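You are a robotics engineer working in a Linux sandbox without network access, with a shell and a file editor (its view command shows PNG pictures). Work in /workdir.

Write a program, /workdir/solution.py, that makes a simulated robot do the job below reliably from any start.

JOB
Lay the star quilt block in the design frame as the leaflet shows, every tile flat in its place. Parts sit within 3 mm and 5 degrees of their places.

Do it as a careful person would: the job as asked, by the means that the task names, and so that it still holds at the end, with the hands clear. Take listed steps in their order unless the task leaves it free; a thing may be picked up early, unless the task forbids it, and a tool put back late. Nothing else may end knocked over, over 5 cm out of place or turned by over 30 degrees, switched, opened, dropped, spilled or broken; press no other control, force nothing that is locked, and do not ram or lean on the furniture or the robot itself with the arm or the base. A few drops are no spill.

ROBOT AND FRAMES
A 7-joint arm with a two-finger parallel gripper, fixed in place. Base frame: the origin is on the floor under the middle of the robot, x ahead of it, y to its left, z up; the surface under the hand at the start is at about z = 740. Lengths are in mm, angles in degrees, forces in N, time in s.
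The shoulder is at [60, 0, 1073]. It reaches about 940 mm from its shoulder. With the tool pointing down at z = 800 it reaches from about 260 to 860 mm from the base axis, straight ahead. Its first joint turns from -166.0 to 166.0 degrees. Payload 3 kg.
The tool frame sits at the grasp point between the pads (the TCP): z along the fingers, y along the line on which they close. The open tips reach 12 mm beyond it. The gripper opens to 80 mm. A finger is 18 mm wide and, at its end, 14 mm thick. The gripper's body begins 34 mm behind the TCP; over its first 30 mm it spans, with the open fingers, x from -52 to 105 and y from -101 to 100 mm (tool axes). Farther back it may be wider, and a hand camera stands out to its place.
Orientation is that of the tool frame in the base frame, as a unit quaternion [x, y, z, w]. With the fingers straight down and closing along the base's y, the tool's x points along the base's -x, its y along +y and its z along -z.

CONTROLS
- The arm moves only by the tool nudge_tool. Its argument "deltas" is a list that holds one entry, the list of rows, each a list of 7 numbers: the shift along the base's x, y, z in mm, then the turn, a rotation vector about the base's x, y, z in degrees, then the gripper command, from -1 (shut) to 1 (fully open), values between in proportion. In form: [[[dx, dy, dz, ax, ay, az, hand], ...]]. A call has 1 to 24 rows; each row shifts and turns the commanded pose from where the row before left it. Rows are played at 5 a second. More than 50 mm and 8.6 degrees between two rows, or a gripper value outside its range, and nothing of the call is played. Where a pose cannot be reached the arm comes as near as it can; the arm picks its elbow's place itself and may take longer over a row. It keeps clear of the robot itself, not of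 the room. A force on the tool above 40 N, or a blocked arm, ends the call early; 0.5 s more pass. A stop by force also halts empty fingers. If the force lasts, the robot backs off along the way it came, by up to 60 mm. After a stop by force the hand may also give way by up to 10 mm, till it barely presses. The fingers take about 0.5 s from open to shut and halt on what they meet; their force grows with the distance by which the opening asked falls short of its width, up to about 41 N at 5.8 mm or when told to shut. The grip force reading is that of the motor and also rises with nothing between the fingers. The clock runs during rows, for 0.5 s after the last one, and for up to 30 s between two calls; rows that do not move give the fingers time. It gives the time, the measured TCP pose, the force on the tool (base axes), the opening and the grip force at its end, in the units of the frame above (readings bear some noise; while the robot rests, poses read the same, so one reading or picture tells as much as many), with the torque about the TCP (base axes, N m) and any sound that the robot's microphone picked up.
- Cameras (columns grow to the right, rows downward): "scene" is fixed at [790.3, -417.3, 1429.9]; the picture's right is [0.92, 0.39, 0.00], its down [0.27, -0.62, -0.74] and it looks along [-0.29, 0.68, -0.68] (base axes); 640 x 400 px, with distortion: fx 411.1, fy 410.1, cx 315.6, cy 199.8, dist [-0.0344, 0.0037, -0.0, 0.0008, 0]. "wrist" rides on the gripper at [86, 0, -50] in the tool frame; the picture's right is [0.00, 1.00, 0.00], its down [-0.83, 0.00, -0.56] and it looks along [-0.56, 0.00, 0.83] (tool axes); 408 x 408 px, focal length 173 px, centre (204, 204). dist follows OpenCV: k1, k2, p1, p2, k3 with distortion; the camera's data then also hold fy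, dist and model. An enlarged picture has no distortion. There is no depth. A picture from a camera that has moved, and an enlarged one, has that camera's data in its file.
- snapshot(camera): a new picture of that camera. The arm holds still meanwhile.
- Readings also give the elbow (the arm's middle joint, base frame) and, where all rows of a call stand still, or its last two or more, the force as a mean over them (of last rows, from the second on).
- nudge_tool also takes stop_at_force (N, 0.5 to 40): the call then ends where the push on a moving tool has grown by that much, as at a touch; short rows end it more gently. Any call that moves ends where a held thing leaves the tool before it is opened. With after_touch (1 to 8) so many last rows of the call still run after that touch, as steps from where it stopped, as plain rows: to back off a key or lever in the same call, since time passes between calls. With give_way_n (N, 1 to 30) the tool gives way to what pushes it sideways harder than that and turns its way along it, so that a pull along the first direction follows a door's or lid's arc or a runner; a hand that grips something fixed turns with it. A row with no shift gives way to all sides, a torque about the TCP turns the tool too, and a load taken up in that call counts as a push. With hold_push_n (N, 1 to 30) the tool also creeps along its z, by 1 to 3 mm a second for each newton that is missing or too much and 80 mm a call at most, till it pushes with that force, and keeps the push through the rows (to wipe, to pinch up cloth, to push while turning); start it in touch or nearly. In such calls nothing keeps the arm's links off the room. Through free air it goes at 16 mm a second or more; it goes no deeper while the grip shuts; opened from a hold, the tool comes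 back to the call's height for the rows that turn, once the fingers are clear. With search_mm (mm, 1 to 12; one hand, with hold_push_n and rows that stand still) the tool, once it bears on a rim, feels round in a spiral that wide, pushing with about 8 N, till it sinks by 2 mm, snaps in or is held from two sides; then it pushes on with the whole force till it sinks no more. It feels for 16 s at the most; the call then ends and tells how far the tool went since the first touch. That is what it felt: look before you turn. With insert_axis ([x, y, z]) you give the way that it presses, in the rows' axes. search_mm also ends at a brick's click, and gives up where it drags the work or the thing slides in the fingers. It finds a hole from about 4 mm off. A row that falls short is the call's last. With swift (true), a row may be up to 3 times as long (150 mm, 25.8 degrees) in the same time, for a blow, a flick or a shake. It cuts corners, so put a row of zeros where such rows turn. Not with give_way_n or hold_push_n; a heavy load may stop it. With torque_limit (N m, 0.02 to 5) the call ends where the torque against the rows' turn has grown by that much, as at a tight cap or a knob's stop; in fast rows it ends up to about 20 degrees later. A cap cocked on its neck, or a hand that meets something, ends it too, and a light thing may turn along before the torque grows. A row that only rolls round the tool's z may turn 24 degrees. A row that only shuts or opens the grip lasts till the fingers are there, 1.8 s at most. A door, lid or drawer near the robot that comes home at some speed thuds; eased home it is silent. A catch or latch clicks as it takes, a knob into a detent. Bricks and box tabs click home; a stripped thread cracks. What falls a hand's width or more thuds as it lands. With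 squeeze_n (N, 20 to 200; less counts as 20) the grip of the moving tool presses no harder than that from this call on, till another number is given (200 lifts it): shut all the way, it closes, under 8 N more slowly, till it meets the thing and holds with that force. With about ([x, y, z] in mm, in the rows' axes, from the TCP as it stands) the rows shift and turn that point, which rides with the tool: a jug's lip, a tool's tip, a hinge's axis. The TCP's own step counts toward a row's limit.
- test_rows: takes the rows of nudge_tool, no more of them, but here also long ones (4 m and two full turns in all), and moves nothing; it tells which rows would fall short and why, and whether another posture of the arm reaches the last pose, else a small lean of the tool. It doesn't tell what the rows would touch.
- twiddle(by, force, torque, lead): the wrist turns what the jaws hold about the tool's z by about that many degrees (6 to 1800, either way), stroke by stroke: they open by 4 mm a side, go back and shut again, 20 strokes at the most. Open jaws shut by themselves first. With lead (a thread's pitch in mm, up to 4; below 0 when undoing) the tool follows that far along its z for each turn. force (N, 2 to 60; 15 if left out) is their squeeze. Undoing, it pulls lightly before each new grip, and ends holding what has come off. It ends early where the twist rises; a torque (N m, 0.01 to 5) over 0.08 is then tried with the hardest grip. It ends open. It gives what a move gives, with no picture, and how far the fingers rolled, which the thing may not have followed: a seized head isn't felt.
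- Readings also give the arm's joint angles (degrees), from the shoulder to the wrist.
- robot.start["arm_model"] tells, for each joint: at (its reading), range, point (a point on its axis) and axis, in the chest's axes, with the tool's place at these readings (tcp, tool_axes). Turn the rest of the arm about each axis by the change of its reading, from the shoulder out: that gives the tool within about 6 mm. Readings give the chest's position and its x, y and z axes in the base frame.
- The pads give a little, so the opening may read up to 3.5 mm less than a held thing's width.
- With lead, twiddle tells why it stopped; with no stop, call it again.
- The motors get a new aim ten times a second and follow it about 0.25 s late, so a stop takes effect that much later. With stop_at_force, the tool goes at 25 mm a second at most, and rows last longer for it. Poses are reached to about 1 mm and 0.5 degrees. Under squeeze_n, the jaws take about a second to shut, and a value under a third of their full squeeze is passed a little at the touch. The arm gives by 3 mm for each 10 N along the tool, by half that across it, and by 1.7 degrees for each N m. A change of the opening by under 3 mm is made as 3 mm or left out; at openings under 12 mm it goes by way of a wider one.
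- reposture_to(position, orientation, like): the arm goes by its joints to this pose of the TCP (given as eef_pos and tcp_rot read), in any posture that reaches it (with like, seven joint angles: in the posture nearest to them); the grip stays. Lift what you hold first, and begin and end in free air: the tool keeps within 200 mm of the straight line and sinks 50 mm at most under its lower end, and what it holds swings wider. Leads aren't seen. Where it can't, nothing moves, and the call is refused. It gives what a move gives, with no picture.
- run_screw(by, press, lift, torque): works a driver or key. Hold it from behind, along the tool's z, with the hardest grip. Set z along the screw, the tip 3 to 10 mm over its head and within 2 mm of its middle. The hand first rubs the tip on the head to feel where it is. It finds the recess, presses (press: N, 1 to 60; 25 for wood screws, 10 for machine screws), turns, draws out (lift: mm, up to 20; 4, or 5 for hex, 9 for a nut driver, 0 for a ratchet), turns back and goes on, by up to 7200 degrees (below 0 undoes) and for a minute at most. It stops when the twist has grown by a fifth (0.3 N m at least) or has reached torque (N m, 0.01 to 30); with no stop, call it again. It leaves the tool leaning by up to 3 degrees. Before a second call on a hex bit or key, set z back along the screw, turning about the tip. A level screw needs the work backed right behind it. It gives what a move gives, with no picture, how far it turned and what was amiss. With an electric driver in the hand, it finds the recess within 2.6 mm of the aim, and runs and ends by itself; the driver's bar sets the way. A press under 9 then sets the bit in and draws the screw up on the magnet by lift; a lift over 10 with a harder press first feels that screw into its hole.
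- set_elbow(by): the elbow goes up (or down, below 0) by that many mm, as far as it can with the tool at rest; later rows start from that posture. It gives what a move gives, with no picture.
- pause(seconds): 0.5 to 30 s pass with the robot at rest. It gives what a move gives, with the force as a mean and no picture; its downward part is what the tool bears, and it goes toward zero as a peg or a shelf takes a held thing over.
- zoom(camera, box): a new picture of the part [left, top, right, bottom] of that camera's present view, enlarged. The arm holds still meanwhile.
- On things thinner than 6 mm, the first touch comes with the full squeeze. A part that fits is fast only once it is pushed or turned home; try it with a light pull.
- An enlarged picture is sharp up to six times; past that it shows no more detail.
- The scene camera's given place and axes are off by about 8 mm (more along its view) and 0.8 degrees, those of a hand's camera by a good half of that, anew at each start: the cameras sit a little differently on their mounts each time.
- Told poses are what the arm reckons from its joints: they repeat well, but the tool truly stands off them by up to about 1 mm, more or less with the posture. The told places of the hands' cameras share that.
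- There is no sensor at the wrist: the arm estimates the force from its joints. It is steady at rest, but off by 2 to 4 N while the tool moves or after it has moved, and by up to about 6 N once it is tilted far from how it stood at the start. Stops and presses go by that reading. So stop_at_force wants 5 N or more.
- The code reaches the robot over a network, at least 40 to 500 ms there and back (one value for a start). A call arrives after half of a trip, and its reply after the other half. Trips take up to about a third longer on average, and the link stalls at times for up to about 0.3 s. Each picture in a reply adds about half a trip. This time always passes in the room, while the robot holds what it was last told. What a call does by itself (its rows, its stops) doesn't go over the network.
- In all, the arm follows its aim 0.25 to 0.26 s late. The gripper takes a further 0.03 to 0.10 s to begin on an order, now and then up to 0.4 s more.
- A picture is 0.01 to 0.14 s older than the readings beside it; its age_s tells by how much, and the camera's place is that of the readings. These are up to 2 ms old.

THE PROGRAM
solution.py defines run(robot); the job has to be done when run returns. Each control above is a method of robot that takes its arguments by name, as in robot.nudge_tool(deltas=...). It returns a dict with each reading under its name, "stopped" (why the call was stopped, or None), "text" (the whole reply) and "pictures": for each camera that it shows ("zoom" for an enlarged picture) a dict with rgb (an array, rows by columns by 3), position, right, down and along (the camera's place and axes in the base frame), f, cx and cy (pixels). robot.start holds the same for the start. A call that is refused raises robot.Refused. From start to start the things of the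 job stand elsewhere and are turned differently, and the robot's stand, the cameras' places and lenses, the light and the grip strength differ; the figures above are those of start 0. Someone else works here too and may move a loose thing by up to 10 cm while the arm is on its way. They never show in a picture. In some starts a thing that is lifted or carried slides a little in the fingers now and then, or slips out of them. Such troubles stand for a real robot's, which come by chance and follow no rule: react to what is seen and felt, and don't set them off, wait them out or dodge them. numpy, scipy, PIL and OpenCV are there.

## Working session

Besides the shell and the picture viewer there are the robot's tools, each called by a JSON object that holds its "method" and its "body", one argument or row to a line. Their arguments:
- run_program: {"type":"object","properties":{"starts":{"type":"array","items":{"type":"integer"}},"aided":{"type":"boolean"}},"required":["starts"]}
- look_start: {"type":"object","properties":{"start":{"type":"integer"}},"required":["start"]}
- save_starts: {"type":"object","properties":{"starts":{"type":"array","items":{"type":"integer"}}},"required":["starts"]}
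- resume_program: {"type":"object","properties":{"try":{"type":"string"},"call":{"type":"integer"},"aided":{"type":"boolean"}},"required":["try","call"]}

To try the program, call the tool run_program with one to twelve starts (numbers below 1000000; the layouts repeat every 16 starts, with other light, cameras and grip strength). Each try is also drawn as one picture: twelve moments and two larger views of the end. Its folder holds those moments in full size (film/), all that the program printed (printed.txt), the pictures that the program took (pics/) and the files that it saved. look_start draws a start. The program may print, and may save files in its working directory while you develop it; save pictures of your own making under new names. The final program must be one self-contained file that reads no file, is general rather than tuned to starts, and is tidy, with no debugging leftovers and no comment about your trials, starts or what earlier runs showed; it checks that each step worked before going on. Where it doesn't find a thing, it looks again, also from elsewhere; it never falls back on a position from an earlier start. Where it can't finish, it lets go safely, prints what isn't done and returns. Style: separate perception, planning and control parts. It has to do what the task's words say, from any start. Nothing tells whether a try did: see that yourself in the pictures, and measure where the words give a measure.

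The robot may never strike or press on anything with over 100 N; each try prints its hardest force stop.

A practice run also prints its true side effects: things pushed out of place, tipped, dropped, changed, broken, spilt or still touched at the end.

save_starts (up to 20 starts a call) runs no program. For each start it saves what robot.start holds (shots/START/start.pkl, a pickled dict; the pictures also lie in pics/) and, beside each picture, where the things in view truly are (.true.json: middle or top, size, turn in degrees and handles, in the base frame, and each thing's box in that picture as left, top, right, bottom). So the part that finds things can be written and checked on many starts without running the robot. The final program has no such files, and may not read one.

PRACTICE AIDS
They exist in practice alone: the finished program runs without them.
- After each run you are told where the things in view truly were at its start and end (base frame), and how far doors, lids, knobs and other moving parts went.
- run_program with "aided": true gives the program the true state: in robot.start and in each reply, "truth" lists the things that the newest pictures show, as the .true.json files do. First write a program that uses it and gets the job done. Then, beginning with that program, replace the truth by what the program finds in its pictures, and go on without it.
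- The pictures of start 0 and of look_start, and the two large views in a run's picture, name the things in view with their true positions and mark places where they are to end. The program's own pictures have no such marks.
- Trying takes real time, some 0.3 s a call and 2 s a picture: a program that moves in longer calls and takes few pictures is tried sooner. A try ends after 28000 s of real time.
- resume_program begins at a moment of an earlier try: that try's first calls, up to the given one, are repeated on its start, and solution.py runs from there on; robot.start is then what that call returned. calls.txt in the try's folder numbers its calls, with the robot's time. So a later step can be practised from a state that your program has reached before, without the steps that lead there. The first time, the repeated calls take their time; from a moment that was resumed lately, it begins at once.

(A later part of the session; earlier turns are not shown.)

```bash
cd /workdir && cat src/1_head.py src/2_perception.py
```

```text
"""Lays the star quilt block in the design frame, in the order and pattern of the leaflet.

Lengths are in mm and angles in degrees. A pose is a 4 x 4 matrix. The origin of a tile is on its
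underside below the knob, that of the frame on the table below its middle, and that of the leaflet
in the middle of its foot, with y pointing away from the reader.
"""
from dataclasses import dataclass
from functools import cached_property

import cv2
import numpy as np
from scipy.ndimage import gaussian_filter, gaussian_filter1d, map_coordinates
from scipy.optimize import least_squares
from scipy.spatial.transform import Rotation

# ----------------------------------------------------------------------------------------------
# The kit
# ----------------------------------------------------------------------------------------------

TABLE = 740.0
CELL = 60.0
FRAME_OUTER, FRAME_INNER, FRAME_FLOOR, FRAME_TOP = 105.0, 90.0, 9.0, 16.0
CHAMFER_WIDTH, CHAMFER_HEIGHT = 2.0, 3.0
PLATE, KNOB_TOP, KNOB_RADIUS = 8.0, 23.0, 6.8
PLAY = 0.3
KNOB_INSET = CELL / (2 + np.sqrt(2))
SQUARE = (CELL / 2 - PLAY) * np.array([[-1, -1], [1, -1], [1, 1], [-1, 1]])
TRIANGLE = (KNOB_INSET - PLAY) * np.array([[-1, -1], [1 + np.sqrt(2), -1], [-1, 1 + np.sqrt(2)]])
LEAFLET_HALF, LEAFLET_LENGTH, LEAFLET_LEAN, LEAFLET_DEPTH = 210.0, 297.0, 63.0, 210.0
DIAGRAM_AT, DIAGRAM_CELL = np.array([128.0, 69.0]), 28.5


@dataclass(frozen=True, eq=False)
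class Kind:
    """A sort of tile. The least of its `contrasts` (weights of R, G, B) marks its cloth."""
    name: str
    outline: np.ndarray
    period: int
    contrasts: tuple


YELLOW = Kind("yellow", SQUARE, 90, ((0, 1, -1.2), (-2.0, 3.2, -1)))
RED = Kind("red", TRIANGLE, 360, ((1, -1.4, 0),))
CREAM = Kind("cream", TRIANGLE, 360, ((1, -0.6, 0), (0, -0.45, 1)))
BLUE = Kind("blue", SQUARE, 90, ((0, -0.76, 1),))
STEPS = (YELLOW, RED, CREAM, BLUE)


@dataclass(eq=False)
class Tile:
    """A tile that is not yet laid, with its pose in the base frame."""
    kind: Kind
    pose: np.ndarray
    failures: int = 0

    @property
    def on_mat(self):
        return lies_on_mat(self.pose)


@dataclass(eq=False)
class Slot:
    """The place of one tile, with its pose in the design frame."""
    kind: Kind
    pose: np.ndarray
    filled: bool = False


def star_slots(mirrored):
    """The thirteen places of the block, for either way round that the star's points may lean."""
    side = -1 if mirrored else 1
    shift = CELL / 2 - KNOB_INSET
    lean = 90 if mirrored else 0
    slots = [Slot(YELLOW, flat(0, 0, FRAME_FLOOR))]
    for quarter in range(4):
        turn = flat(0, 0, FRAME_FLOOR, 90 * quarter)
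        slots += [Slot(RED, turn @ flat(-side * shift, CELL - shift, 0, lean)),
                  Slot(CREAM, turn @ flat(side * shift, CELL + shift, 0, lean + 180)),
                  Slot(BLUE, turn @ flat(CELL, CELL, 0))]
    return slots


# ----------------------------------------------------------------------------------------------
# Geometry
# ----------------------------------------------------------------------------------------------

def make_pose(position, rotation):
    pose = np.eye(4)
    pose[:3, :3], pose[:3, 3] = rotation, position
    return pose


def motion(six):
    """The pose of a shift and a rotation vector."""
    return make_pose(six[:3], Rotation.from_rotvec(six[3:6], degrees=True).as_matrix())


def six_of(pose):
    return np.r_[pose[:3, 3], Rotation.from_matrix(pose[:3, :3]).as_rotvec(degrees=True)]


def flat(x, y, z, yaw=0.0):
    return motion([x, y, z, 0, 0, yaw])


def shifted(pose, x=0.0, y=0.0, z=0.0):
    return flat(x, y, z) @ pose


def inverse(pose):
    return np.linalg.inv(pose)


def transform(pose, points):
    return np.asarray(points, float) @ pose[:3, :3].T + pose[:3, 3]


def yaw_of(pose):
    return np.degrees(np.arctan2(pose[1, 0], pose[0, 0]))


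def slope_of(pose):
    return np.degrees(np.arccos(min(1.0, abs(pose[2, 2]))))


def lies_on_mat(pose):
    return abs(pose[2, 3] - TABLE) < 2.5 and slope_of(pose) < 3


def apart(a, b):
    """The level distance between two poses."""
    return np.linalg.norm(a[:2, 3] - b[:2, 3])


def wrap(angle, period=360):
    return (angle + period / 2) % period - period / 2


def at_height(points, z):
    points = np.asarray(points, float)
    return np.concatenate([points, np.full(points.shape[:-1] + (1,), z)], axis=-1)


def circle(radius, count=12):
    angles = np.linspace(0, 2 * np.pi, count, endpoint=False)
    return radius * np.c_[np.cos(angles), np.sin(angles)]


def box_corners(box):
    return np.array([[x, y, z] for x in box[0] for y in box[1] for z in box[2]], float)


def outside_by(outline, x, y):
    """How far points lie outside a convex, anticlockwise outline (below 0: inside)."""
    sides = np.roll(outline, -1, axis=0) - outline
    sides = sides / np.linalg.norm(sides, axis=1)[:, None]
    return np.max([(x - p[0]) * s[1] - (y - p[1]) * s[0] for p, s in zip(outline, sides)], axis=0)


def leaflet_face(leaflet):
    return leaflet @ motion([0, 0, 0, LEAFLET_LEAN, 0, 0])


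def leaflet_solid(leaflet):
    across = -LEAFLET_HALF, LEAFLET_HALF
    face = transform(leaflet_face(leaflet), box_corners((across, (0, LEAFLET_LENGTH), (0,))))
    foot = transform(leaflet, box_corners((across, (0, LEAFLET_DEPTH), (0,))))
    return np.vstack([face, foot])


def tile_solids(kind, pose):
    """The plate and the knob of a tile, each as the corner points of a convex solid."""
    parts = ((kind.outline, 0, PLATE), (circle(KNOB_RADIUS), PLATE, KNOB_TOP))
    return [transform(pose, np.vstack([at_height(rim, low), at_height(rim, high)]))
            for rim, low, high in parts]


# ----------------------------------------------------------------------------------------------
# The robot's shape; boxes are ranges along the tool's axes
# ----------------------------------------------------------------------------------------------

SHOULDER = np.array([60.0, 0.0, 1073.0])
HAND_LENGTH, WRIST_OFFSET, ARM_SPAN = 207.0, 88.0, 719.0
FINGER_TIP, FINGER_HALF = 12.0, 9.0
PALM = ((-30, 24), (-105, 105), (-60, -34))
HAND_BOXES = [((-52, 105), (-102, 102), (-64, -34)), ((-60, 105), (-106, 106), (-130, -64)),
              ((-65, 65), (-65, 65), (-280, -130))]


def wrist_of(tool):
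    flange = transform(tool, [0, 0, -HAND_LENGTH])
    inward = np.cross(tool[:3, 2], np.cross(SHOULDER - flange, tool[:3, 2]))
    return flange + WRIST_OFFSET * inward / np.linalg.norm(inward)


def arm_solids(tool, elbow):
    """The hand and the links of the arm, each as the corner points of a convex solid."""
    ball = 70 * np.vstack([at_height(circle(1), 0), at_height(circle(0.7), 0.75),
                           at_height(circle(0.7), -0.75)])
    joints = [SHOULDER, np.array(elbow), wrist_of(tool), transform(tool, [0, 0, -HAND_LENGTH])]
    boxes = [((-12, 12), (-60, 60), (-36, 12)), ((-35, 35), (-106, 106), (-130, -32)),
             HAND_BOXES[2]]
    return ([np.vstack([a + ball, b + ball]) for a, b in zip(joints, joints[1:])]
            + [transform(tool, box_corners(box)) for box in boxes])


def finger_boxes(opening):
    """The tips and shanks of both fingers."""
    half = opening / 2
    return [((-width, width), sorted((side * (half + near), side * (half + far))), along)
            for side in (-1, 1)
            for width, near, far, along in ((9, 0, 14, (-9, 12)), (10, 6, 22, (-20, -9)),
                                            (11, 12, 32, (-36, -20)))]


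# ----------------------------------------------------------------------------------------------
# Perception
# ----------------------------------------------------------------------------------------------

MAT_COLOUR = np.array([0.61, 1.0, 0.80], np.float32)
BLOOM = 0.8  # pixels by which blur and glare may move the edges of a cloth


def ramp(value, low, high):
    return np.clip((value - low) / (high - low), 0, 1)


def told_pose(picture):
    axes = np.c_[picture["right"], picture["down"], picture["along"]]
    return make_pose(picture["position"], Rotation.from_matrix(axes).as_matrix())


def white_balance(rgb):
    """Gains that bring the mat to its own colour, or None where too little of it shows."""
    pixels = rgb.reshape(-1, 3).astype(np.float32)
    mat = (pixels[:, 1] > 1.2 * pixels[:, 0]) & (pixels[:, 1] > 1.08 * pixels[:, 2])
    mat &= pixels[:, 1] > 25
    if mat.mean() < 0.04:
        return None
    return MAT_COLOUR / np.median(pixels[mat], axis=0)


class View:
    """A picture with the camera that took it; `tool` is the hand's pose if it rides on that."""

    def __init__(self, picture, correction, gains, tool=None, covers=()):
        self.rgb = np.asarray(picture["rgb"], np.float32) * gains
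        self.told = told_pose(picture)
        self.correction = correction
        self.focal = np.array([picture["f"], picture.get("fy", picture["f"])])
        self.centre = np.array([picture["cx"], picture["cy"]]) - 0.5
        self.distortion = picture.get("dist")
        self.tool, self.covers = tool, list(covers)

    @property
    def pose(self):
        return self.told @ self.correction

    def project(self, points, correction=None):
        """The pixels of points; far out of the picture for those that it can't show."""
        pose = self.pose if correction is None else self.told @ correction
        local = (np.asarray(points, float) - pose[:3, 3]) @ pose[:3, :3]
        xy = local[..., :2] / np.maximum(local[..., 2:], 1e-3)
        xy = np.clip(xy, -30, 30)
        if self.distortion is not None:
            k1, k2, p1, p2, k3 = self.distortion
            x, y = xy[..., 0], xy[..., 1]
            r2 = np.minimum(x * x + y * y, 2.0)
            radial = 1 + r2 * (k1 + r2 * (k2 + r2 * k3))
            xy = np.stack([x * radial + 2 * p1 * x * y + p2 * (r2 + 2 * x * x),
                           y * radial + 2 * p2 * x * y + p1 * (r2 + 2 * y * y)], axis=-1)
        return xy * self.focal + self.centre

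    def hidden(self, solids=(), margin=1.0):
        """The mask of the pixels that the hand or the given convex solids cover."""
        mask = np.zeros(self.rgb.shape[:2], np.uint8)
        for solid in [*self.covers, *solids]:
            grown = solid + margin * np.sign(solid - solid.mean(axis=0))
            pixels = self.project(grown).round().astype(np.int32)
            cv2.fillConvexPoly(mask, cv2.convexHull(pixels), 1)
        return mask

    def sample(self, image, points, outside=0.0):
        """The values of an image of this view at points in space."""
        pixels = self.project(points)
        return map_coordinates(image, [pixels[..., 1], pixels[..., 0]], order=1, cval=outside)

    def shows(self, points, hidden):
        """Which of the points lie in the picture and outside a mask."""
        return self.sample(hidden.astype(np.float32), points, outside=1.0) < 0.01

    @cached_property
    def colours(self):
        """For each colour of the scene, how well each pixel agrees with it, from 0 to 1."""
        r, g, b = np.moveaxis(cv2.GaussianBlur(self.rgb, (0, 0), 0.7) + 0.02, -1, 0)
        low, high = np.minimum(np.minimum(r, g), b), np.maximum(np.maximum(r, g), b)
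        layers = {
            "mat": ramp(g / r, 1.1, 1.25) * ramp(g / b, 1.0, 1.1) * ramp(r, 1.25, 1.1),
            "yellow": ramp(g / b, 1.25, 1.6) * ramp(r / g, 0.8, 0.95) * ramp(g, 0.3, 0.55)
            * ramp(np.log(r / g) - 0.1 * np.log(g / b), 0.17, 0.09),
            "red": ramp(r / g, 1.2, 1.5) * ramp(r - g, 0.2, 0.4) * ramp(g / b, 1.75, 1.45),
            "blue": ramp(b / r, 1.2, 1.36) * ramp(b / g, 1.05, 1.15) * ramp(b, 0.3, 0.55),
            "cream": ramp(low, 0.6, 0.95) * ramp(low / high, 0.62, 0.74) * ramp(r / b, 0.72, 0.8),
            "rim": ramp(r / g, 1.1, 1.25) * ramp(g / r, 0.35, 0.45) * ramp(g, 1.1, 0.85),
        }
        seen = 1 - self.hidden()
        return {name: (layer * seen).astype(np.float32) for name, layer in layers.items()}

    def mat_bounds(self, border):
        """The corners of the part of the table on which this view shows the mat, or None."""
        axis = np.arange(-1300, 1300, 20.0)
        grid = np.stack(np.meshgrid(axis, axis), axis=-1)
        mat = (self.sample(self.colours["mat"], at_height(grid, TABLE)) > 0.7).astype(np.uint8)
        cells = grid[cv2.morphologyEx(mat, cv2.MORPH_OPEN, np.ones((2, 2), np.uint8)) > 0]
        return (cells.min(axis=0) - border, cells.max(axis=0) + border) if len(cells) else None

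    def shows_mat(self, places, radius):
        """The share of bare mat that this view shows round each of the places."""
        disc = np.vstack([circle(radius), circle(radius / 2, 6)])
        points = at_height(np.asarray(places)[..., None, :] + disc, TABLE + PLATE / 2)
        return self.sample(self.colours["mat"], points).mean(axis=-1)


def search(view, plane, bounds, step, pattern, radius, yaws, least, spacing, within=np.inf,
           shown=1):
    """Slides and turns a pattern over a plane; gives its best matches as (score, x, y, yaw).

    The pattern maps its own coordinates to a list of (colour, weight, area). Matches lie `spacing`
    apart at least, and `within` that distance of the middle of the bounds. Only the pixels in the
    mask `shown` count.
    """
    xs, ys = (np.arange(low, high, step) for low, high in zip(*bounds))
    points = transform(plane, at_height(np.stack(np.meshgrid(xs, ys), axis=-1), 0))
    pixels = view.project(points).astype(np.float32)
    span = np.arange(-int(radius / step), int(radius / step) + 1) * step
    u, v = np.meshgrid(span, span)
    layers, scores = {}, []
    for yaw in np.radians(yaws):
        kernels = {}
        turned = u * np.cos(yaw) + v * np.sin(yaw), v * np.cos(yaw) - u * np.sin(yaw)
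        for colour, weight, area in pattern(*turned):
            kernels[colour] = kernels.get(colour, 0) + weight * area / area.sum()
            if colour not in layers:
                layers[colour] = cv2.remap(view.colours[colour] * shown, pixels, None,
                                           cv2.INTER_LINEAR)
        scores.append(sum(cv2.filter2D(layers[colour], -1, kernel.astype(np.float32),
                                       borderType=cv2.BORDER_CONSTANT)
                          for colour, kernel in kernels.items()))
    best, which = np.max(scores, axis=0), np.argmax(scores, axis=0)
    best[np.hypot(xs - xs.mean(), ys[:, None] - ys.mean()) > within] = -np.inf
    matches = []
    while best.max() >= least and len(matches) < 10:
        row, column = np.unravel_index(best.argmax(), best.shape)
        matches.append((float(best[row, column]), xs[column], ys[row], yaws[which[row, column]]))
        best[np.hypot(xs - xs[column], ys[:, None] - ys[row]) < spacing] = -np.inf
    return matches


def find_frame(view):
    """The rough pose of the design frame: a brown square ring with mat round it, none inside."""
    def pattern(x, y):
        ring = np.maximum(abs(x), abs(y))
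        return [("rim", 0.6, (ring > FRAME_INNER + 2) & (ring < FRAME_OUTER - 1)),
                ("mat", 0.4, (ring > FRAME_OUTER + 3) & (ring < FRAME_OUTER + 22)),
< truncated lines 365-501 >
...t settled as a whole straight line, so that the print on the cloth and the
    things behind it can't lead single points astray.
    """
    rows, sought = [np.zeros((0, 7))], 0
    for start, end, outward in edges:
        model = np.linspace(start, end, 44)[2:-2]
        points = transform(pose, model)
        shown = view.shows(points, hidden)
        if shown.sum() < 4:
            continue
        model, pixels = model[shown], view.project(points[shown])
        along = pixels[-1] - pixels[0]
        if np.linalg.norm(along) < 6:
            continue
        share = (pixels - pixels[0]) @ along / (along @ along)
        along /= np.linalg.norm(along)
        normal = np.array([along[1], -along[0]])
        scale = (view.project(transform(pose, model + outward)) - pixels) @ normal
        normal *= np.sign(scale.mean())
        width = int(2 * np.clip(reach * np.abs(scale).max(), 2.0, 30.0))
        offsets = np.arange(-width - 6, width + 7) / 2
        grid = (pixels[:, None, None] + offsets[:, None, None] * normal
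                + np.arange(-1.5, 2)[:, None] * along)
        profile = map_coordinates(image, [grid[..., 1], grid[..., 0]], order=1,
                                  mode="nearest").mean(axis=2)
        step = -5 * gaussian_filter1d(profile, 1.5, axis=1, order=1)
        inner, outer = np.roll(profile, 3, axis=1), np.roll(profile, -3, axis=1)
        inside = (ramp(inner, least_inside - 0.1, least_inside + 0.1)
                  * ramp(1 - outer / np.maximum(inner, 1e-3), 0.2, 0.7))
        vote = np.clip(step, 0, 3 * least_step) * inside
        ends = np.arange(6, 2 * width + 7)
        lines = np.rint(ends[:, None, None] * (1 - share) + ends[:, None] * share).astype(int)
        lines = lines.reshape(-1, len(share)).clip(6, ends[-1])
        index = np.arange(len(share))
        nearness = 1 - 0.25 * np.mean(offsets[lines] ** 2, axis=1) / offsets[-1] ** 2
        line = lines[np.argmax(vote[index, lines].sum(axis=1) * nearness)]
        peak = line - 2 + step[index[:, None], line[:, None] + np.arange(-2, 3)].argmax(axis=1)
        before, top, after = (step[index, peak + k] for k in (-1, 0, 1))
        good = (top > least_step) & (top >= before) & (top >= after) & (inside[index, peak] > 0.5)
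        fine = offsets[peak] + 0.25 * (before - after) / np.minimum(before - 2 * top + after, -1e-6)
        sought += len(model)
        rows.append(np.c_[model, np.tile(normal, (len(model), 1)),
                          pixels + fine[:, None] * normal][good])
    rows = np.vstack(rows)
    return EdgePoints(view, rows[:, :3], rows[:, 3:5], rows[:, 5:], sought)


def trace_frame(view, frame, reach, solids=()):
    """The outer and inner outline of the frame's rim, as far as they stand against other things."""
    eye = transform(inverse(frame), view.pose[:3, 3])
    edges = []
    for quarter in range(4):
        turn = flat(0, 0, 0, 90 * quarter)
        out, _, up = transform(inverse(turn), eye)
        lines = [(FRAME_OUTER, FRAME_TOP, 1)] if out < FRAME_OUTER else []
        if out > FRAME_INNER + 5:
            steep = (up - FRAME_TOP) * CHAMFER_WIDTH > (out - FRAME_INNER) * CHAMFER_HEIGHT
            lines.append((FRAME_INNER, FRAME_TOP - CHAMFER_HEIGHT, -1) if steep
                         else (FRAME_INNER + CHAMFER_WIDTH, FRAME_TOP, -1))
        edges += [transform(turn, [[x, -x, z], [x, x, z], [way, 0, 0]]) for x, z, way in lines]
    image = view.rgb[..., 0] - view.rgb[..., 1]
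    return trace_edges(view, image, view.hidden(solids, 2.0), frame, edges, reach, 0.0, 0.07)


def cloth_points(kind):
    """Points spread over a tile's cloth, between its knob and its edges."""
    rim = np.linspace(kind.outline, np.roll(kind.outline, -1, axis=0), 12).reshape(-1, 2)
    return at_height(np.vstack([0.6 * rim, 0.7 * rim, 0.8 * rim]), PLATE)


def trace_tile(view, kind, pose, reach, solids=()):
    """The outline of a tile's cloth."""
    hidden = view.hidden([tile_solids(kind, pose)[1], *solids], 1.5)
    image = (view.rgb @ np.array(kind.contrasts, np.float32).T).min(axis=-1)
    cloth = transform(pose, cloth_points(kind))
    values = view.sample(image, cloth[view.shows(cloth, hidden)])
    level = max(np.percentile(values, 65), 0.15) if len(values) else np.inf
    corners = at_height(kind.outline, PLATE)
    edges = [(a, b, np.cross(b - a, [0, 0, 1]) / np.linalg.norm(b - a))
             for a, b in zip(corners, np.roll(corners, -1, axis=0))]
    return trace_edges(view, np.maximum(image / level, 0.15), hidden, pose, edges, reach, 0.3, 0.13)


@dataclass
class Fit:
    """A fitted pose, with the number and the share of the edge points that agree with it."""
    pose: np.ndarray
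    count: int
    share: float


EDGE_NOISE = 0.4


def robust(errors):
    """Pixel errors, scaled by their noise and flattened where they are large."""
    return np.sign(errors) * np.sqrt(np.log1p((errors / EDGE_NOISE) ** 2))


def agreement(traces, errors):
    count = int(np.sum(np.abs(errors) < 2 * EDGE_NOISE))
    return count, count / max(1, sum(trace.sought for trace in traces))


def fit_pose(trace, views, guess, spread, reaches, pivot=np.eye(4)):
    """Fits a thing to its edges.

    `spread` tells how far it may be off along and about the pivot's axes, and last, by how many
    pixels blur and glare may move all its edges in or out.
    """
    def moved(x):
        return guess @ pivot @ motion(x) @ inverse(pivot)

    def errors(x):
        pose = moved(x)
        return np.concatenate([t.errors(pose) for t in traces]) + x[6]

    x = np.zeros(7)
    for reach in reaches:
        traces = [trace(view, moved(x), reach) for view in views]
        x = least_squares(lambda v: np.r_[errors(v) / EDGE_NOISE / 3, v / spread], x,
                          loss="soft_l1", max_nfev=20).x
        x = least_squares(lambda v: np.r_[robust(errors(v)), v / spread], x, max_nfev=20).x
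    return Fit(moved(x), *agreement(traces, errors(x)))


def fit_frame(views, guess, spread, reaches, solids=()):
    return fit_pose(lambda view, pose, reach: trace_frame(view, pose, reach, solids),
                    views, guess, np.r_[spread, 0.02], reaches)


def fit_tile(views, kind, guess, spread, reaches, solids=(), pivot=np.eye(4)):
    return fit_pose(lambda view, pose, reach: trace_tile(view, kind, pose, reach, solids),
                    views, guess, np.r_[spread, BLOOM], reaches, pivot)


WRIST_DOUBT = np.array([6, 6, 8, 0.6, 0.6, 0.6, 20, 20, 5])
SCENE_DOUBT = np.array([8, 8, 12, 0.8, 0.8, 0.8, 0.3, 0.3, 0.3])


def calibrate(views, outlines, frame, spread):
    """Finds the camera's offset from its told place, and the frame, from views of the frame.

    `outlines` are rough poses of the frame, one as each view shows it. `spread` tells how far the
    camera's six freedoms and the frame's x, y and yaw may be off.
    """
    def unpack(x):
        return frame @ flat(x[6], x[7], 0, x[8]), motion(x[:6])

    def errors(x):
        return np.concatenate([trace.errors(*unpack(x)) for trace in traces])

    traces = []
    for view, outline in zip(views, outlines):
        outline = outline @ flat(0, 0, 0, 90 * round((yaw_of(frame) - yaw_of(outline)) / 90))
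        outline = fit_frame([view], outline, (20, 20, 15, 2, 2, 5), (14, 6, 3)).pose
        traces.append(trace_frame(view, outline, 1.5))
    x = np.zeros(9)
    x = least_squares(lambda v: np.r_[errors(v) / EDGE_NOISE, v / spread], x, loss="soft_l1").x
    x = least_squares(lambda v: np.r_[robust(errors(v)), v / spread], x).x
    pose, correction = unpack(x)
    shares = [agreement([trace], trace.errors(pose, correction))[1] for trace in traces]
    return correction, Fit(pose, agreement(traces, errors(x))[0], min(shares))


# How far a tile may be off its expected pose, along and about its axes
LYING, TUMBLED = (4, 4, 0.3, 0.3, 0.3, 6), (5, 5, 6, 10, 10, 10)
GRIPPED, FIXED = (1.5, 1.5, 0.2, 0.2, 0.2, 3), (0.25, 0.25, 0.25, 0.3, 0.3, 0.5)
LAID, SETTLED = (1.5, 1.5, 0.8, 0.5, 0.5, 2), (1.0, 1.0, 0.5, 0.5, 0.5, 1)
SLIDING = (2.0, 0.3, 3.0, 0.4, 3.0, 5.0)

SLIDES = ((0, 0), (3, 0), (6, 0), (9, 0), (12, 0), (10, -14), (10, 14))


def convincing(fit):
    return fit is not None and fit.count >= 22 and fit.share >= 0.5


def refit_tile(views, kind, guess, spread, solids=(), reaches=(5, 2, 1)):
    """Fits a tile near its expected pose, or freely where that is clearly the better fit."""
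    expected = fit_tile(views, kind, guess, spread, reaches, solids)
    free = max((fit_tile(views, kind, start, TUMBLED, wide, solids)
                for start, wide in ((expected.pose, (3, 1.5, 1)), (guess, (10, 5, 2, 1)))),
               key=lambda fit: fit.count)
    return free if free.count > 1.12 * expected.count + 4 else expected


def slid_poses(tool, held):
    """Where a tile may hang after sliding and swinging between the pads, and its pivot there."""
    pivot = flat(0, 0, KNOB_TOP - 4, yaw_of(inverse(held) @ tool @ flat(0, 0, 0, 90)) - 90)
    return [shifted(held @ pivot @ motion([0, 0, 0, 0, swing, 0]) @ inverse(pivot), z=-drop)
            for drop, swing in SLIDES], pivot


def cloth_print(view, kind, pose):
    """The print on a tile's cloth, as the change of tint over a grid; 0 where it doesn't show."""
    x, y = np.meshgrid(*[np.arange(-30, 43, 0.6)] * 2)
    points = transform(pose, at_height(np.stack([x, y], axis=-1), PLATE))
    r, _, b = np.moveaxis(cv2.GaussianBlur(view.rgb, (0, 0), 2.0) + 0.02, -1, 0)
    shown = view.shows(points, view.hidden([tile_solids(kind, pose)[1]], 2.0))
    shown = (shown & (outside_by(kind.outline, x, y) < -1.5)).astype(float)
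    tint = view.sample(b / (r + b), points) * shown
    return tint - shown * gaussian_filter(tint, 8) / (gaussian_filter(shown, 8) + 1e-9)


def likeness(one, other):
    """How well two sights of a cloth's print agree, up to 1."""
    both = one * other != 0
    return np.corrcoef(one[both], other[both])[0, 1] if both.sum() > 50 else 0.0


def refit_held(view, kind, held, first_print):
    """Fits the tile in the fingers where the print on its cloth now shows, or gives None."""
    def rated(fit):
        return likeness(cloth_print(view, kind, fit.pose), first_print) + 0.3 * fit.share, fit

    rating, fit = rated(fit_tile([view], kind, held, FIXED, (5, 2, 1)))
    if rating < 1.15:
        guesses, pivot = slid_poses(view.tool, held)
        better, slid = max((rated(fit_tile([view], kind, guess, SLIDING, (4, 2, 1), pivot=pivot))
                            for guess in guesses), key=lambda pair: pair[0])
        if better > rating + 0.05:
            rating, fit = better, slid
    return fit if rating > 0.65 else None


def locate_lying(view, kind, near, others):
    """Fits the tile that lies on the mat nearest to a pose, or gives None."""
    poses = [pose for pose in find_tiles(view, kind, (near[:2, 3] - 190, near[:2, 3] + 190))
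             if all(apart(pose, other) > 25 for other in others)]
    if not poses:
        return None
    fit = refit_tile([view], kind, min(poses, key=lambda pose: apart(pose, near)), LYING)
    return fit if convincing(fit) and lies_on_mat(fit.pose) else None


def shows_cloth(view, kind, pose, solids):
    """Whether a view has the colour of a tile's cloth where that would be at this pose."""
    points = transform(pose, cloth_points(kind))
    shown = view.shows(points, view.hidden([tile_solids(kind, pose)[1], *solids]))
    return shown.mean() > 0.2 and view.sample(view.colours[kind.name], points[shown]).mean() > 0.55


def locate_tumbled(views, kind, guesses, others, solids):
    """Fits a tile freely to views from several sides, from the best of some guesses."""
    fits = [fit_tile(views, kind, guess, TUMBLED, reaches, solids)
            for guess in guesses for reaches in ((4, 2, 1), (10, 5, 2, 1))]
    fits = [fit for fit in fits if convincing(fit) and fit.pose[2, 3] > TABLE - 3
            and all(np.linalg.norm(fit.pose[:3, 3] - other[:3, 3]) > 7 for other in others)
            and sum(shows_cloth(view, kind, fit.pose, solids) for view in views) >= 2]
    return max(fits, key=lambda fit: fit.count, default=None)


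def lies_in(place, kind, pose):
    """Whether a tile at this pose lies flat in a place."""
    error = inverse(place) @ pose
    return (np.hypot(*error[:2, 3]) < 1.9 and abs(error[2, 3]) < 1.9 and slope_of(error) < 2.2
            and abs(wrap(yaw_of(error), kind.period)) < 2.8)


class Eyes:
    """Takes pictures and keeps what is known of the two cameras."""

    def __init__(self, robot, arm):
        self.robot, self.arm = robot, arm
        self.mount = inverse(arm.pose) @ told_pose(robot.start["pictures"]["wrist"])
        self.mount_equations = [np.c_[np.zeros((3, 3)), 0.3 * np.eye(3), np.zeros(3)]]
        self.corrections = {"scene": np.eye(4), "wrist": np.eye(4)}
        self.gains = {"scene": None, "wrist": None}

    def view(self, camera, picture):
        if self.gains[camera] is None:
            self.gains[camera] = white_balance(np.asarray(picture["rgb"]))
        gains = self.gains[camera] if self.gains[camera] is not None else np.float32(0.01)
        if camera == "wrist":
            tool = told_pose(picture) @ inverse(self.mount)
            boxes = [*finger_boxes(self.arm.reading["grip_width"]), PALM]
            covers = [transform(tool, box_corners(box)) for box in boxes]
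        else:
            tool, covers = None, arm_solids(self.arm.pose, self.arm.reading["elbow"])
        return View(picture, self.corrections[camera], gains, tool, covers)

    def look(self, camera="wrist"):
        picture = self.robot.snapshot(camera=camera)["pictures"][camera]
        if camera == "wrist":
            self.refine_mount(told_pose(picture))
        return self.view(camera, picture)

    def refine_mount(self, camera):
        """Splits the way from the TCP to the camera into its mount and a bias of the reading."""
        axes = camera[:3, :3] @ self.mount[:3, :3].T
        way = camera[:3, 3] - self.arm.reading["eef_pos"]
        self.mount_equations.append(np.c_[axes, np.eye(3), way])
        equations = np.vstack(self.mount_equations)
        solution = np.linalg.lstsq(equations[:, :6], equations[:, 6], rcond=None)[0]
        self.mount[:3, 3] = solution[:3]
        self.arm.set_bias(solution[3:])

    def close_up(self, view, kind, *poses):
        """An enlarged picture of a tile, at any of some poses, in a view of the wrist camera."""
        pixels = view.project(np.vstack([transform(pose, at_height(1.25 * kind.outline, PLATE))
                                         for pose in poses]))
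        side = len(view.rgb)
        size = int(np.clip(np.ptp(pixels, axis=0).max(), side / 6 + 1, side))
        left, top = np.clip((pixels.min(axis=0) + pixels.max(axis=0) - size) / 2, 0, side - size)
        box = [int(left), int(top), int(left) + size, int(top) + size]
        return self.view("wrist", self.robot.zoom(camera="wrist", box=box)["pictures"]["zoom"])
```

```bash
cd /workdir && sed -n 145,292p src/2_perception.py
```

```text
    """The rough pose of the design frame: a brown square ring with mat round it, none inside."""
    def pattern(x, y):
        ring = np.maximum(abs(x), abs(y))
        return [("rim", 0.6, (ring > FRAME_INNER + 2) & (ring < FRAME_OUTER - 1)),
                ("mat", 0.4, (ring > FRAME_OUTER + 3) & (ring < FRAME_OUTER + 22)),
                ("mat", -0.6, ring < FRAME_OUTER), ("rim", -0.4, ring < FRAME_INNER - 10)]

    bounds = view.mat_bounds(130)
    matches = bounds and search(view, flat(0, 0, TABLE + FRAME_TOP), bounds, 3.0, pattern, 182,
                                np.arange(0, 90, 3), 0.45, 200)
    return flat(*matches[0][1:3], TABLE, matches[0][3]) if matches else None


def find_leaflet(view, frame):
    """The pose of the leaflet, from its foot: a line with paper behind it and mat round it."""
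    def pattern(x, y):
        ends = (abs(x) > LEAFLET_HALF + 8) & (abs(x) < LEAFLET_HALF + 50) & (y > -15) & (y < 15)
        along = abs(x) < LEAFLET_HALF
        return [("mat", 0.3, along & (y > -25) & (y < -3)), ("mat", 0.3, ends),
                ("cream", 0.4, along & (y > 3) & (y < 25)),
                ("mat", -0.5, along & (y > 3) & (y < 60))]

    middle = frame[:2, 3]
    facing = np.degrees(np.arctan2(middle[1], middle[0])) - 90
    matches = search(view, flat(0, 0, TABLE), (middle - 700, middle + 700), 4.0, pattern, 265,
                     facing + np.arange(-60, 61, 2), 0.6, 150)
    return [flat(x, y, TABLE, yaw) for _, x, y, yaw in matches[:3]]


def read_diagram(view, leaflet):
    """Reads the leaflet's view from above: (whether the star is mirrored, its offset), or None."""
    def pattern_for(mirrored):
        def pattern(x, y):
            block = at_height(np.stack([x, y], axis=-1) * CELL / DIAGRAM_CELL, 0)
            areas = {kind: np.zeros(x.shape, bool) for kind in STEPS}
            for slot in star_slots(mirrored):
                local = transform(inverse(slot.pose), block)
                areas[slot.kind] |= outside_by(slot.kind.outline, local[..., 0], local[..., 1]) < -2
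            return [("yellow", 0.25, areas[YELLOW]), ("blue", 0.25, areas[BLUE]),
                    ("red", 0.5, areas[RED]), ("red", -0.5, areas[CREAM])]
        return pattern

    def red_in(mirrored, where):
        tips = np.vstack([transform(slot.pose, at_height(0.55 * TRIANGLE, 0))[:, :2]
                          for slot in star_slots(mirrored) if slot.kind is RED])
        tips = tips[np.abs(tips).max(axis=1) > CELL]
        spots = (tips[:, None] + circle(3, 6)) * DIAGRAM_CELL / CELL + where
        return view.sample(view.colours["red"], transform(face, at_height(spots, 0))).mean()

    face = leaflet_face(leaflet)
    found = [(match, mirrored) for mirrored in (False, True)
             for match in search(view, face, (DIAGRAM_AT - 95, DIAGRAM_AT + 95), 1.0,
                                 pattern_for(mirrored), 45, [0], 0.45, 500)]
    if not found:
        return None
    (_, x, y, _), mirrored = max(found)
    if red_in(mirrored, (x, y)) < red_in(not mirrored, (x, y)) + 0.15:
        return None
    return mirrored, np.array([x, y]) - DIAGRAM_AT


def find_blobs(view, kind, bounds, height, on_mat, shown):
    """The middles of the patches of a tile's colour and size, at a height above the table."""
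    def blob(x, y):
        out = np.hypot(x, y)
        ring = (out > 45) & (out < 55)
        return [(kind.name, 1.0, out < 20), (kind.name, -1.0, ring), ("mat", 0.5 * on_mat, ring)]

    z = TABLE + height + PLATE
    return [np.array([x, y, z]) for _, x, y, _ in search(view, flat(0, 0, z), bounds, 4.0, blob, 56,
                                                         [0], 0.25 + 0.2 * on_mat, 40, shown=shown)]


def match_tile(view, kind, plane, step, on_mat, shown):
    """The best match of a tile's cloth near the origin of a plane: a list of one (score, pose)."""
    def shape(x, y):
        out = outside_by(kind.outline, x, y)
        cloth, ring = (out < -1) & (np.hypot(x, y) > KNOB_RADIUS), (out > 2) & (out < 10)
        return [(kind.name, 1.0, cloth), (kind.name, -1.0, ring), ("mat", -1.0, cloth),
                ("mat", 0.5 * on_mat, ring)]

    window = np.full(2, -72), np.full(2, 72)
    matches = search(view, plane, window, step, shape, 56, np.arange(0, kind.period, 3 * step),
                     0.3 + 0.5 * on_mat, 500, within=22, shown=shown)
    return [(score, plane @ flat(x, y, -PLATE, yaw)) for score, x, y, yaw in matches]


def find_tiles(view, kind, bounds, solids=()):
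    """The rough poses of the tiles of one kind that lie free on the mat."""
    shown = 1 - view.hidden(solids, 0.0)
    found = [match for spot in find_blobs(view, kind, bounds, 0, True, shown)
             for match in match_tile(view, kind, flat(*spot), 2.0, True, shown)]
    border = kind.outline * (1 + 11 / np.abs(kind.outline).min())
    border = at_height(np.linspace(border, np.roll(border, -1, axis=0), 10).reshape(-1, 2), PLATE)
    poses = []
    for _, pose in sorted(found, key=lambda match: -match[0]):
        free = view.sample(view.colours["mat"], transform(pose, border)).mean() > 0.5
        if free and all(apart(pose, other) > 30 for other in poses):
            poses.append(pose)
    return poses


TUMBLES = ([(0, 0, height) for height in (0, 9, 17, 32)]
           + [(slope, way, height) for way in range(0, 360, 45)
              for slope, height in ((15, 10), (15, 24), (30, 20), (30, 32), (45, 30))])


def stray_blobs(view, kind, bounds, others, solids=()):
    """Patches of a tile's colour that the other tiles of its kind don't account for."""
    theirs = view.hidden([tile_solids(kind, pose)[0] for pose in others], 2.0)
    shown = ((1 - view.hidden(solids, 0.0)) * (1 - 0.7 * theirs)).astype(np.float32)
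    return find_blobs(view, kind, bounds, FRAME_FLOOR, False, shown), shown


def guess_tumbled(view, kind, spot, shown):
    """The likeliest rough poses of a tile that is seen at a spot, lying or leaning on anything."""
    eye, found = view.pose[:3, 3], []
    for slope, way, height in TUMBLES:
        middle = eye + (spot - eye) * (TABLE + height + PLATE - eye[2]) / (spot[2] - eye[2])
        plane = flat(*middle, way) @ motion([0, 0, 0, slope, 0, 0])
        found += match_tile(view, kind, plane, 3.0, False, shown)
    return [pose for _, pose in sorted(found, key=lambda match: -match[0])[:10]]


@dataclass
class EdgePoints:
    """Points on a thing's edges, where a view shows them, and how many were looked for."""
    view: View
    model: np.ndarray
    normal: np.ndarray
    found: np.ndarray
    sought: int

    def errors(self, pose, correction=None):
        pixels = self.view.project(transform(pose, self.model), correction)
        return np.sum((pixels - self.found) * self.normal, axis=1)


def trace_edges(view, image, hidden, pose, edges, reach, least_inside, least_step):
    """Finds where an image steps down near each edge, given as (start, end, outward direction).

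    Each edge is first settled as a whole straight line, so that the print on the cloth and the
    things behind it can't lead single points astray.
    """
    rows, sought = [np.zeros((0, 7))], 0
    for start, end, outward in edges:
        model = np.linspace(start, end, 44)[2:-2]
        points = transform(pose, model)
```

```bash
cd /workdir && cat src/3_planning.py
```

```text
# ----------------------------------------------------------------------------------------------
# Planning
# ----------------------------------------------------------------------------------------------

OPENING = 25.0
FINGERS_BOX, LOAD_BOX = ((-11, 11), (-36, 36), (-34, 12)), ((-45, 45), (-45, 45), (-34, 25))
TILTS = (0, 4, 8, 12, 16, 20, 24, 28, 32, 35, 38, 41)
HEADROOM = 15.0
LEAFLET_MARGIN = 18.0
SPOTS = SHOULDER[:2] + np.vstack([circle(radius, 180) for radius in range(460, 781, 20)])


def tool_pose(position, heading, tilt=0.0):
    """The hand with its camera toward `heading` and its fingers leaning that way by `tilt`."""
    return flat(*position, heading) @ np.diag([1, -1, -1, 1]) @ motion([0, 0, 0, 0, tilt, 0])


def bearing_of(pose):
    x, y = pose[:2, 3] - SHOULDER[:2]
    return np.degrees(np.arctan2(y, x))


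def radius_of(pose):
    return np.linalg.norm(pose[:2, 3] - SHOULDER[:2])


def polar(radius, bearing, z):
    return transform(flat(*SHOULDER[:2], 0, bearing), [radius, 0, z])


def heading_of(tool):
    """The hand's heading, counted so that the wrist can turn from any one to any other."""
    heading, bearing = np.degrees(np.arctan2(tool[1, 1], tool[0, 1])) + 90, bearing_of(tool)
    return bearing + 45 + (heading - bearing - 45) % 360


def reach_left(tool, slack=0.0):
    """How far the arm could still stretch at this pose; below 0 if it can't take the pose."""
    roll, radius, tilt = heading_of(tool) - bearing_of(tool), radius_of(tool), slope_of(tool)
    outward = tool[:2, 2] @ (tool[:2, 3] - SHOULDER[:2]) / radius
    if not 80 - slack <= roll <= 372 + slack or radius < 270 - slack:
        return -np.inf
    if tilt > 5 + slack and radius < 430:
        return -np.inf
    if tilt > 13 + slack and (radius < 560 - 4 * slack or outward < 0.5 * np.sin(np.radians(tilt))):
        return -np.inf
    return ARM_SPAN - np.linalg.norm(wrist_of(tool) - SHOULDER)


def grip_pose(tile, heading, tilt):
    """The hand on a tile's knob, with the finger tips just clear of the cloth."""
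    lean = np.radians(tilt)
    height = PLATE + 2.0 + FINGER_TIP * np.cos(lean) + FINGER_HALF * abs(np.sin(lean))
    back = (height - (PLATE + KNOB_TOP) / 2 - 1.5) * np.tan(lean)
    return tile @ flat(0, 0, 0, heading - yaw_of(tile)) @ tool_pose([-back, 0, height], 0, tilt)


def between(start, goal, step=45.0, turn=8.0):
    """Even steps along the straight way from one pose of the hand to another."""
    headings = heading_of(start), heading_of(goal)
    first, last = (flat(0, 0, 0, -heading)[:3, :3] @ pose[:3, :3]
                   for heading, pose in zip(headings, (start, goal)))
    lean = Rotation.from_matrix(last @ first.T).as_rotvec(degrees=True)
    shift, swing = goal[:3, 3] - start[:3, 3], headings[1] - headings[0]
    count = int(max(np.linalg.norm(shift) / step, (abs(swing) + np.linalg.norm(lean)) / turn)) + 1
    return [flat(*(start[:3, 3] + share * shift), headings[0] + share * swing)
            @ motion([0, 0, 0, *(share * lean)]) @ make_pose(np.zeros(3), first)
            for share in np.arange(1, count + 1) / count]


def gap(tool, boxes, points):
    """The least distance from some points to boxes that ride with the hand; below 0 inside."""
    if not len(points):
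        return np.inf
    boxes, local = np.array(boxes, float), (points - tool[:3, 3]) @ tool[:3, :3]
    beyond = np.maximum(boxes[:, None, :, 0] - local, local - boxes[:, None, :, 1])
    return beyond.max(axis=2).min()


@dataclass
class Move:
    """How to take a tile and where to put it: in a slot, turned by `turn`, or else at a spot."""
    grip: np.ndarray
    slot: Slot = None
    turn: float = 0.0
    spot: np.ndarray = None


class World:
    """What is known of the table."""

    def __init__(self):
        self.frame = self.leaflet = None
        self.slots, self.tiles = [], []
        self.searched = []
        self.bare = np.zeros(len(SPOTS), bool)

    def empty_slots(self, kind):
        return [slot for slot in self.slots if slot.kind is kind and not slot.filled]

    def loose(self, kind):
        return [tile for tile in self.tiles if tile.kind is kind]

    def sighting(self, kind, pose):
        """A newly seen tile; it counts as troublesome where a search has been in vain before."""
        return Tile(kind, pose, 2 * sum(apart(pose, place) < 45 for place in self.searched))

    def open_slots(self, tile):
        """The empty slots for a tile on which no other tile has fallen."""
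        return [slot for slot in self.empty_slots(tile.kind)
                if all(apart(self.frame @ slot.pose, other.pose) > 45
                       for other in self.tiles if other is not tile)]

    def placed(self, without=None):
        """The kind and pose of each tile, loose or laid."""
        return ([(tile.kind, tile.pose) for tile in self.tiles if tile is not without]
                + [(slot.kind, self.frame @ slot.pose) for slot in self.slots if slot.filled])

    def solids(self, without=None):
        return [solid for kind, pose in self.placed(without) for solid in tile_solids(kind, pose)]

    def knobs_round(self, place):
        """The knobs that may hide the edges of a tile at this place."""
        return [tile_solids(kind, pose)[1] for kind, pose in self.placed()
                if apart(pose, place) > 15]

    def like(self, tile):
        """The poses of the other tiles of the same kind."""
        return [pose for kind, pose in self.placed(tile) if kind is tile.kind]

    def off_frame(self, points):
        """How far points on the table lie outside the frame."""
        return np.abs(transform(inverse(self.frame), points)[..., :2]).max(axis=-1) - FRAME_OUTER

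    def goal(self, move):
        if move.slot is None:
            return move.spot
        return self.frame @ move.slot.pose @ flat(0, 0, 0, move.turn)


class Planner:
    """Chooses grips, places and ways for the hand, around all but the tile that it is to move."""

    def __init__(self, world, tile=None):
        self.world, self.tile = world, tile
        self.tall, self.low = np.zeros((0, 3)), np.zeros((0, 3))
        if world.leaflet is not None:
            grid = np.meshgrid(np.linspace(-LEAFLET_HALF, LEAFLET_HALF, 22),
                               np.linspace(0, LEAFLET_LENGTH, 16))
            self.tall = transform(leaflet_face(world.leaflet),
                                  at_height(np.stack(grid, axis=-1).reshape(-1, 2), 0))
        if world.frame is not None:
            side = box_corners(((FRAME_INNER, FRAME_OUTER), range(-105, 106, 10), (FRAME_TOP,)))
            parts = [transform(world.frame @ flat(0, 0, 0, 90 * k), side) for k in range(4)]
            for _, pose in world.placed(tile):
                doubt = 0.5 if world.off_frame(pose[:3, 3]) < 0 else 5.0
                parts.append(transform(pose, at_height(circle(KNOB_RADIUS + doubt), KNOB_TOP)))
            self.low = np.vstack(parts)

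    def carry_height(self):
        """The height at which the underside of a carried tile clears all that lies about."""
        return self.low[:, 2].max(initial=TABLE + FRAME_FLOOR + KNOB_TOP) + HEADROOM

    def raised(self, tool, tile):
        return shifted(tool, z=max(self.carry_height() - tile[2, 3], 25.0))

    def room(self, tool, front=LOAD_BOX):
        """The hand's distance from the leaflet, beyond the margin that is kept."""
        return gap(tool, [front, *HAND_BOXES], self.tall) - LEAFLET_MARGIN

    def strain(self, tool, slack=0.0):
        """How awkward a pose at a knob is; infinite where the hand can't be there."""
        spare = reach_left(tool, slack)
        if spare < 1.5 - slack / 4:
            return np.inf
        near = self.low[np.linalg.norm(self.low[:, :2] - tool[:2, 3], axis=1) < 160]
        fingers = gap(tool, finger_boxes(OPENING), near[near[:, 2] > tool[2, 3] - FINGER_TIP - 2])
        body = min(gap(tool, HAND_BOXES[:1], near),
                   transform(tool, box_corners(HAND_BOXES[0]))[:, 2].min() - TABLE - PLATE)
        room = self.room(tool, FINGERS_BOX)
        if min(fingers, body, room) < 1.0 - slack / 2:
            return np.inf
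        return (3 * (1 - ramp(spare, 0, 14)) ** 2 + 2 * (1 - ramp(fingers, 0, 7))
                + (1 - ramp(body, 0, 8)) + (1 - ramp(room, 0, 25)) + slope_of(tool) / 12)

    def blindness(self, pose, tool):
        """What it costs that the fingers hide one edge of a triangle from the camera."""
        facing = wrap(heading_of(tool) - yaw_of(pose) - 45, 180)
        return (self.tile.kind.period == 360) * 1.2 * ramp(abs(facing), 10, 40)

    def grips(self, pose, hand):
        """The ways to take a tile at this pose, as (cost, pose of the hand), the best first."""
        tilts = TILTS if slope_of(pose) < 3 else (-24, -16, -8, *TILTS[:7])
        found = []
        for tilt in tilts:
            for heading in bearing_of(pose) + np.arange(0, 360, 10):
                tool = grip_pose(pose, heading, tilt)
                swing = abs(heading_of(tool) - heading_of(hand))
                cost = self.strain(tool) + self.blindness(pose, tool) + abs(tilt) / 24 + swing / 200
                found.append((cost, tool))
        return sorted((grip for grip in found if grip[0] < np.inf), key=lambda grip: grip[0])

    def into_slot(self, pose, grips):
        """The best move that takes the tile from this pose straight to a free slot, or None."""
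        kind, best, least = self.tile.kind, None, np.inf
        for cost, grip in grips:
            if cost >= least:
                break
            hold = inverse(pose) @ grip
            for slot in self.world.open_slots(self.tile):
                for turn in range(0, 360, kind.period):
                    move = Move(grip, slot, turn)
                    tool = self.world.goal(move) @ hold
                    total = cost + abs(heading_of(tool) - heading_of(grip)) / 200
                    if total < least:
                        total += self.strain(tool)
                    if total < least:
                        best, least = move, total
        return best

    def free_spots(self, near):
        """Bare places on the mat with room for a tile, the nearest first."""
        spots = at_height(SPOTS[self.world.bare], TABLE)
        spots = spots[self.world.off_frame(spots) > 60]
        for _, pose in self.world.placed(self.tile):
            spots = spots[np.linalg.norm(spots[:, :2] - pose[:2, 3], axis=1) > 95]
        return spots[np.argsort(np.linalg.norm(spots - near[:3, 3], axis=1))]

    def onto_mat(self, pose, grips):
        """A move to a spot on the mat from which the tile can go to a slot, or None."""
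        tries = 0
        for _, grip in grips[:4]:
            hold = inverse(pose) @ grip
            for spot in self.free_spots(pose)[:120]:
                swing = bearing_of(flat(*spot)) - bearing_of(pose)
                for turn in (0, -30, 15, -60, 60, 120, 180):
                    goal = flat(*spot, yaw_of(pose) + swing + turn)
                    if radius_of(goal) > 770 or self.strain(goal @ hold) > self.strain(grip) + 1.5:
                        continue
                    if self.into_slot(goal, self.grips(goal, goal @ hold)):
                        return Move(grip, spot=goal)
                    tries += 1
                    if tries > 12:
                        return None
        return None

    def plan(self, hand):
        """The next move for the tile, or None if there is no safe one."""
        pose = self.tile.pose
        grips = self.grips(pose, hand)
        return self.into_slot(pose, grips) or self.onto_mat(pose, grips)

    def viewpoints(self, place):
        """Poses of the hand from which its camera shows a place, from different sides."""
        bearing, found = bearing_of(place), []
        for turn in (180, 260, 100, 330):
            for inward in range(0, 240, 20):
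                radius, z = max(radius_of(place) - inward, 330), TABLE + 115 + inward / 3
                tool = tool_pose(polar(radius, bearing, z), bearing + turn)
                if reach_left(tool) > 5 and self.room(tool, FINGERS_BOX) > 0:
                    found.append(tool)
                    break
        return found

    def route(self, start, goal, upright=False):
        """Steps from one raised pose of the hand to another, in reach and clear of the leaflet."""
        def drawn_in(tool, by):
            position = polar(max(radius_of(tool) - by, 330), bearing_of(tool), tool[2, 3])
            return (tool_pose(position, heading_of(tool)) if upright
                    else make_pose(position, tool[:3, :3]))

        def worst(poses):
            return min(min(self.room(pose), reach_left(pose, 8.0), 0.0) for pose in poses)

        routes, enough = [], worst([start, goal]) - 1.0
        for first, last in [(0, 0), (0, 80), (80, 0), (80, 80), (0, 160), (160, 0), (160, 160),
                            (260, 260)]:
            detour = [drawn_in(tool, by) for tool, by in ((start, first), (goal, last)) if by]
            stops = [start, *detour, goal]
            routes.append([pose for a, b in zip(stops, stops[1:]) for pose in between(a, b)])
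            if worst(routes[-1]) >= enough:
                return routes[-1]
        return max(routes, key=worst)
```

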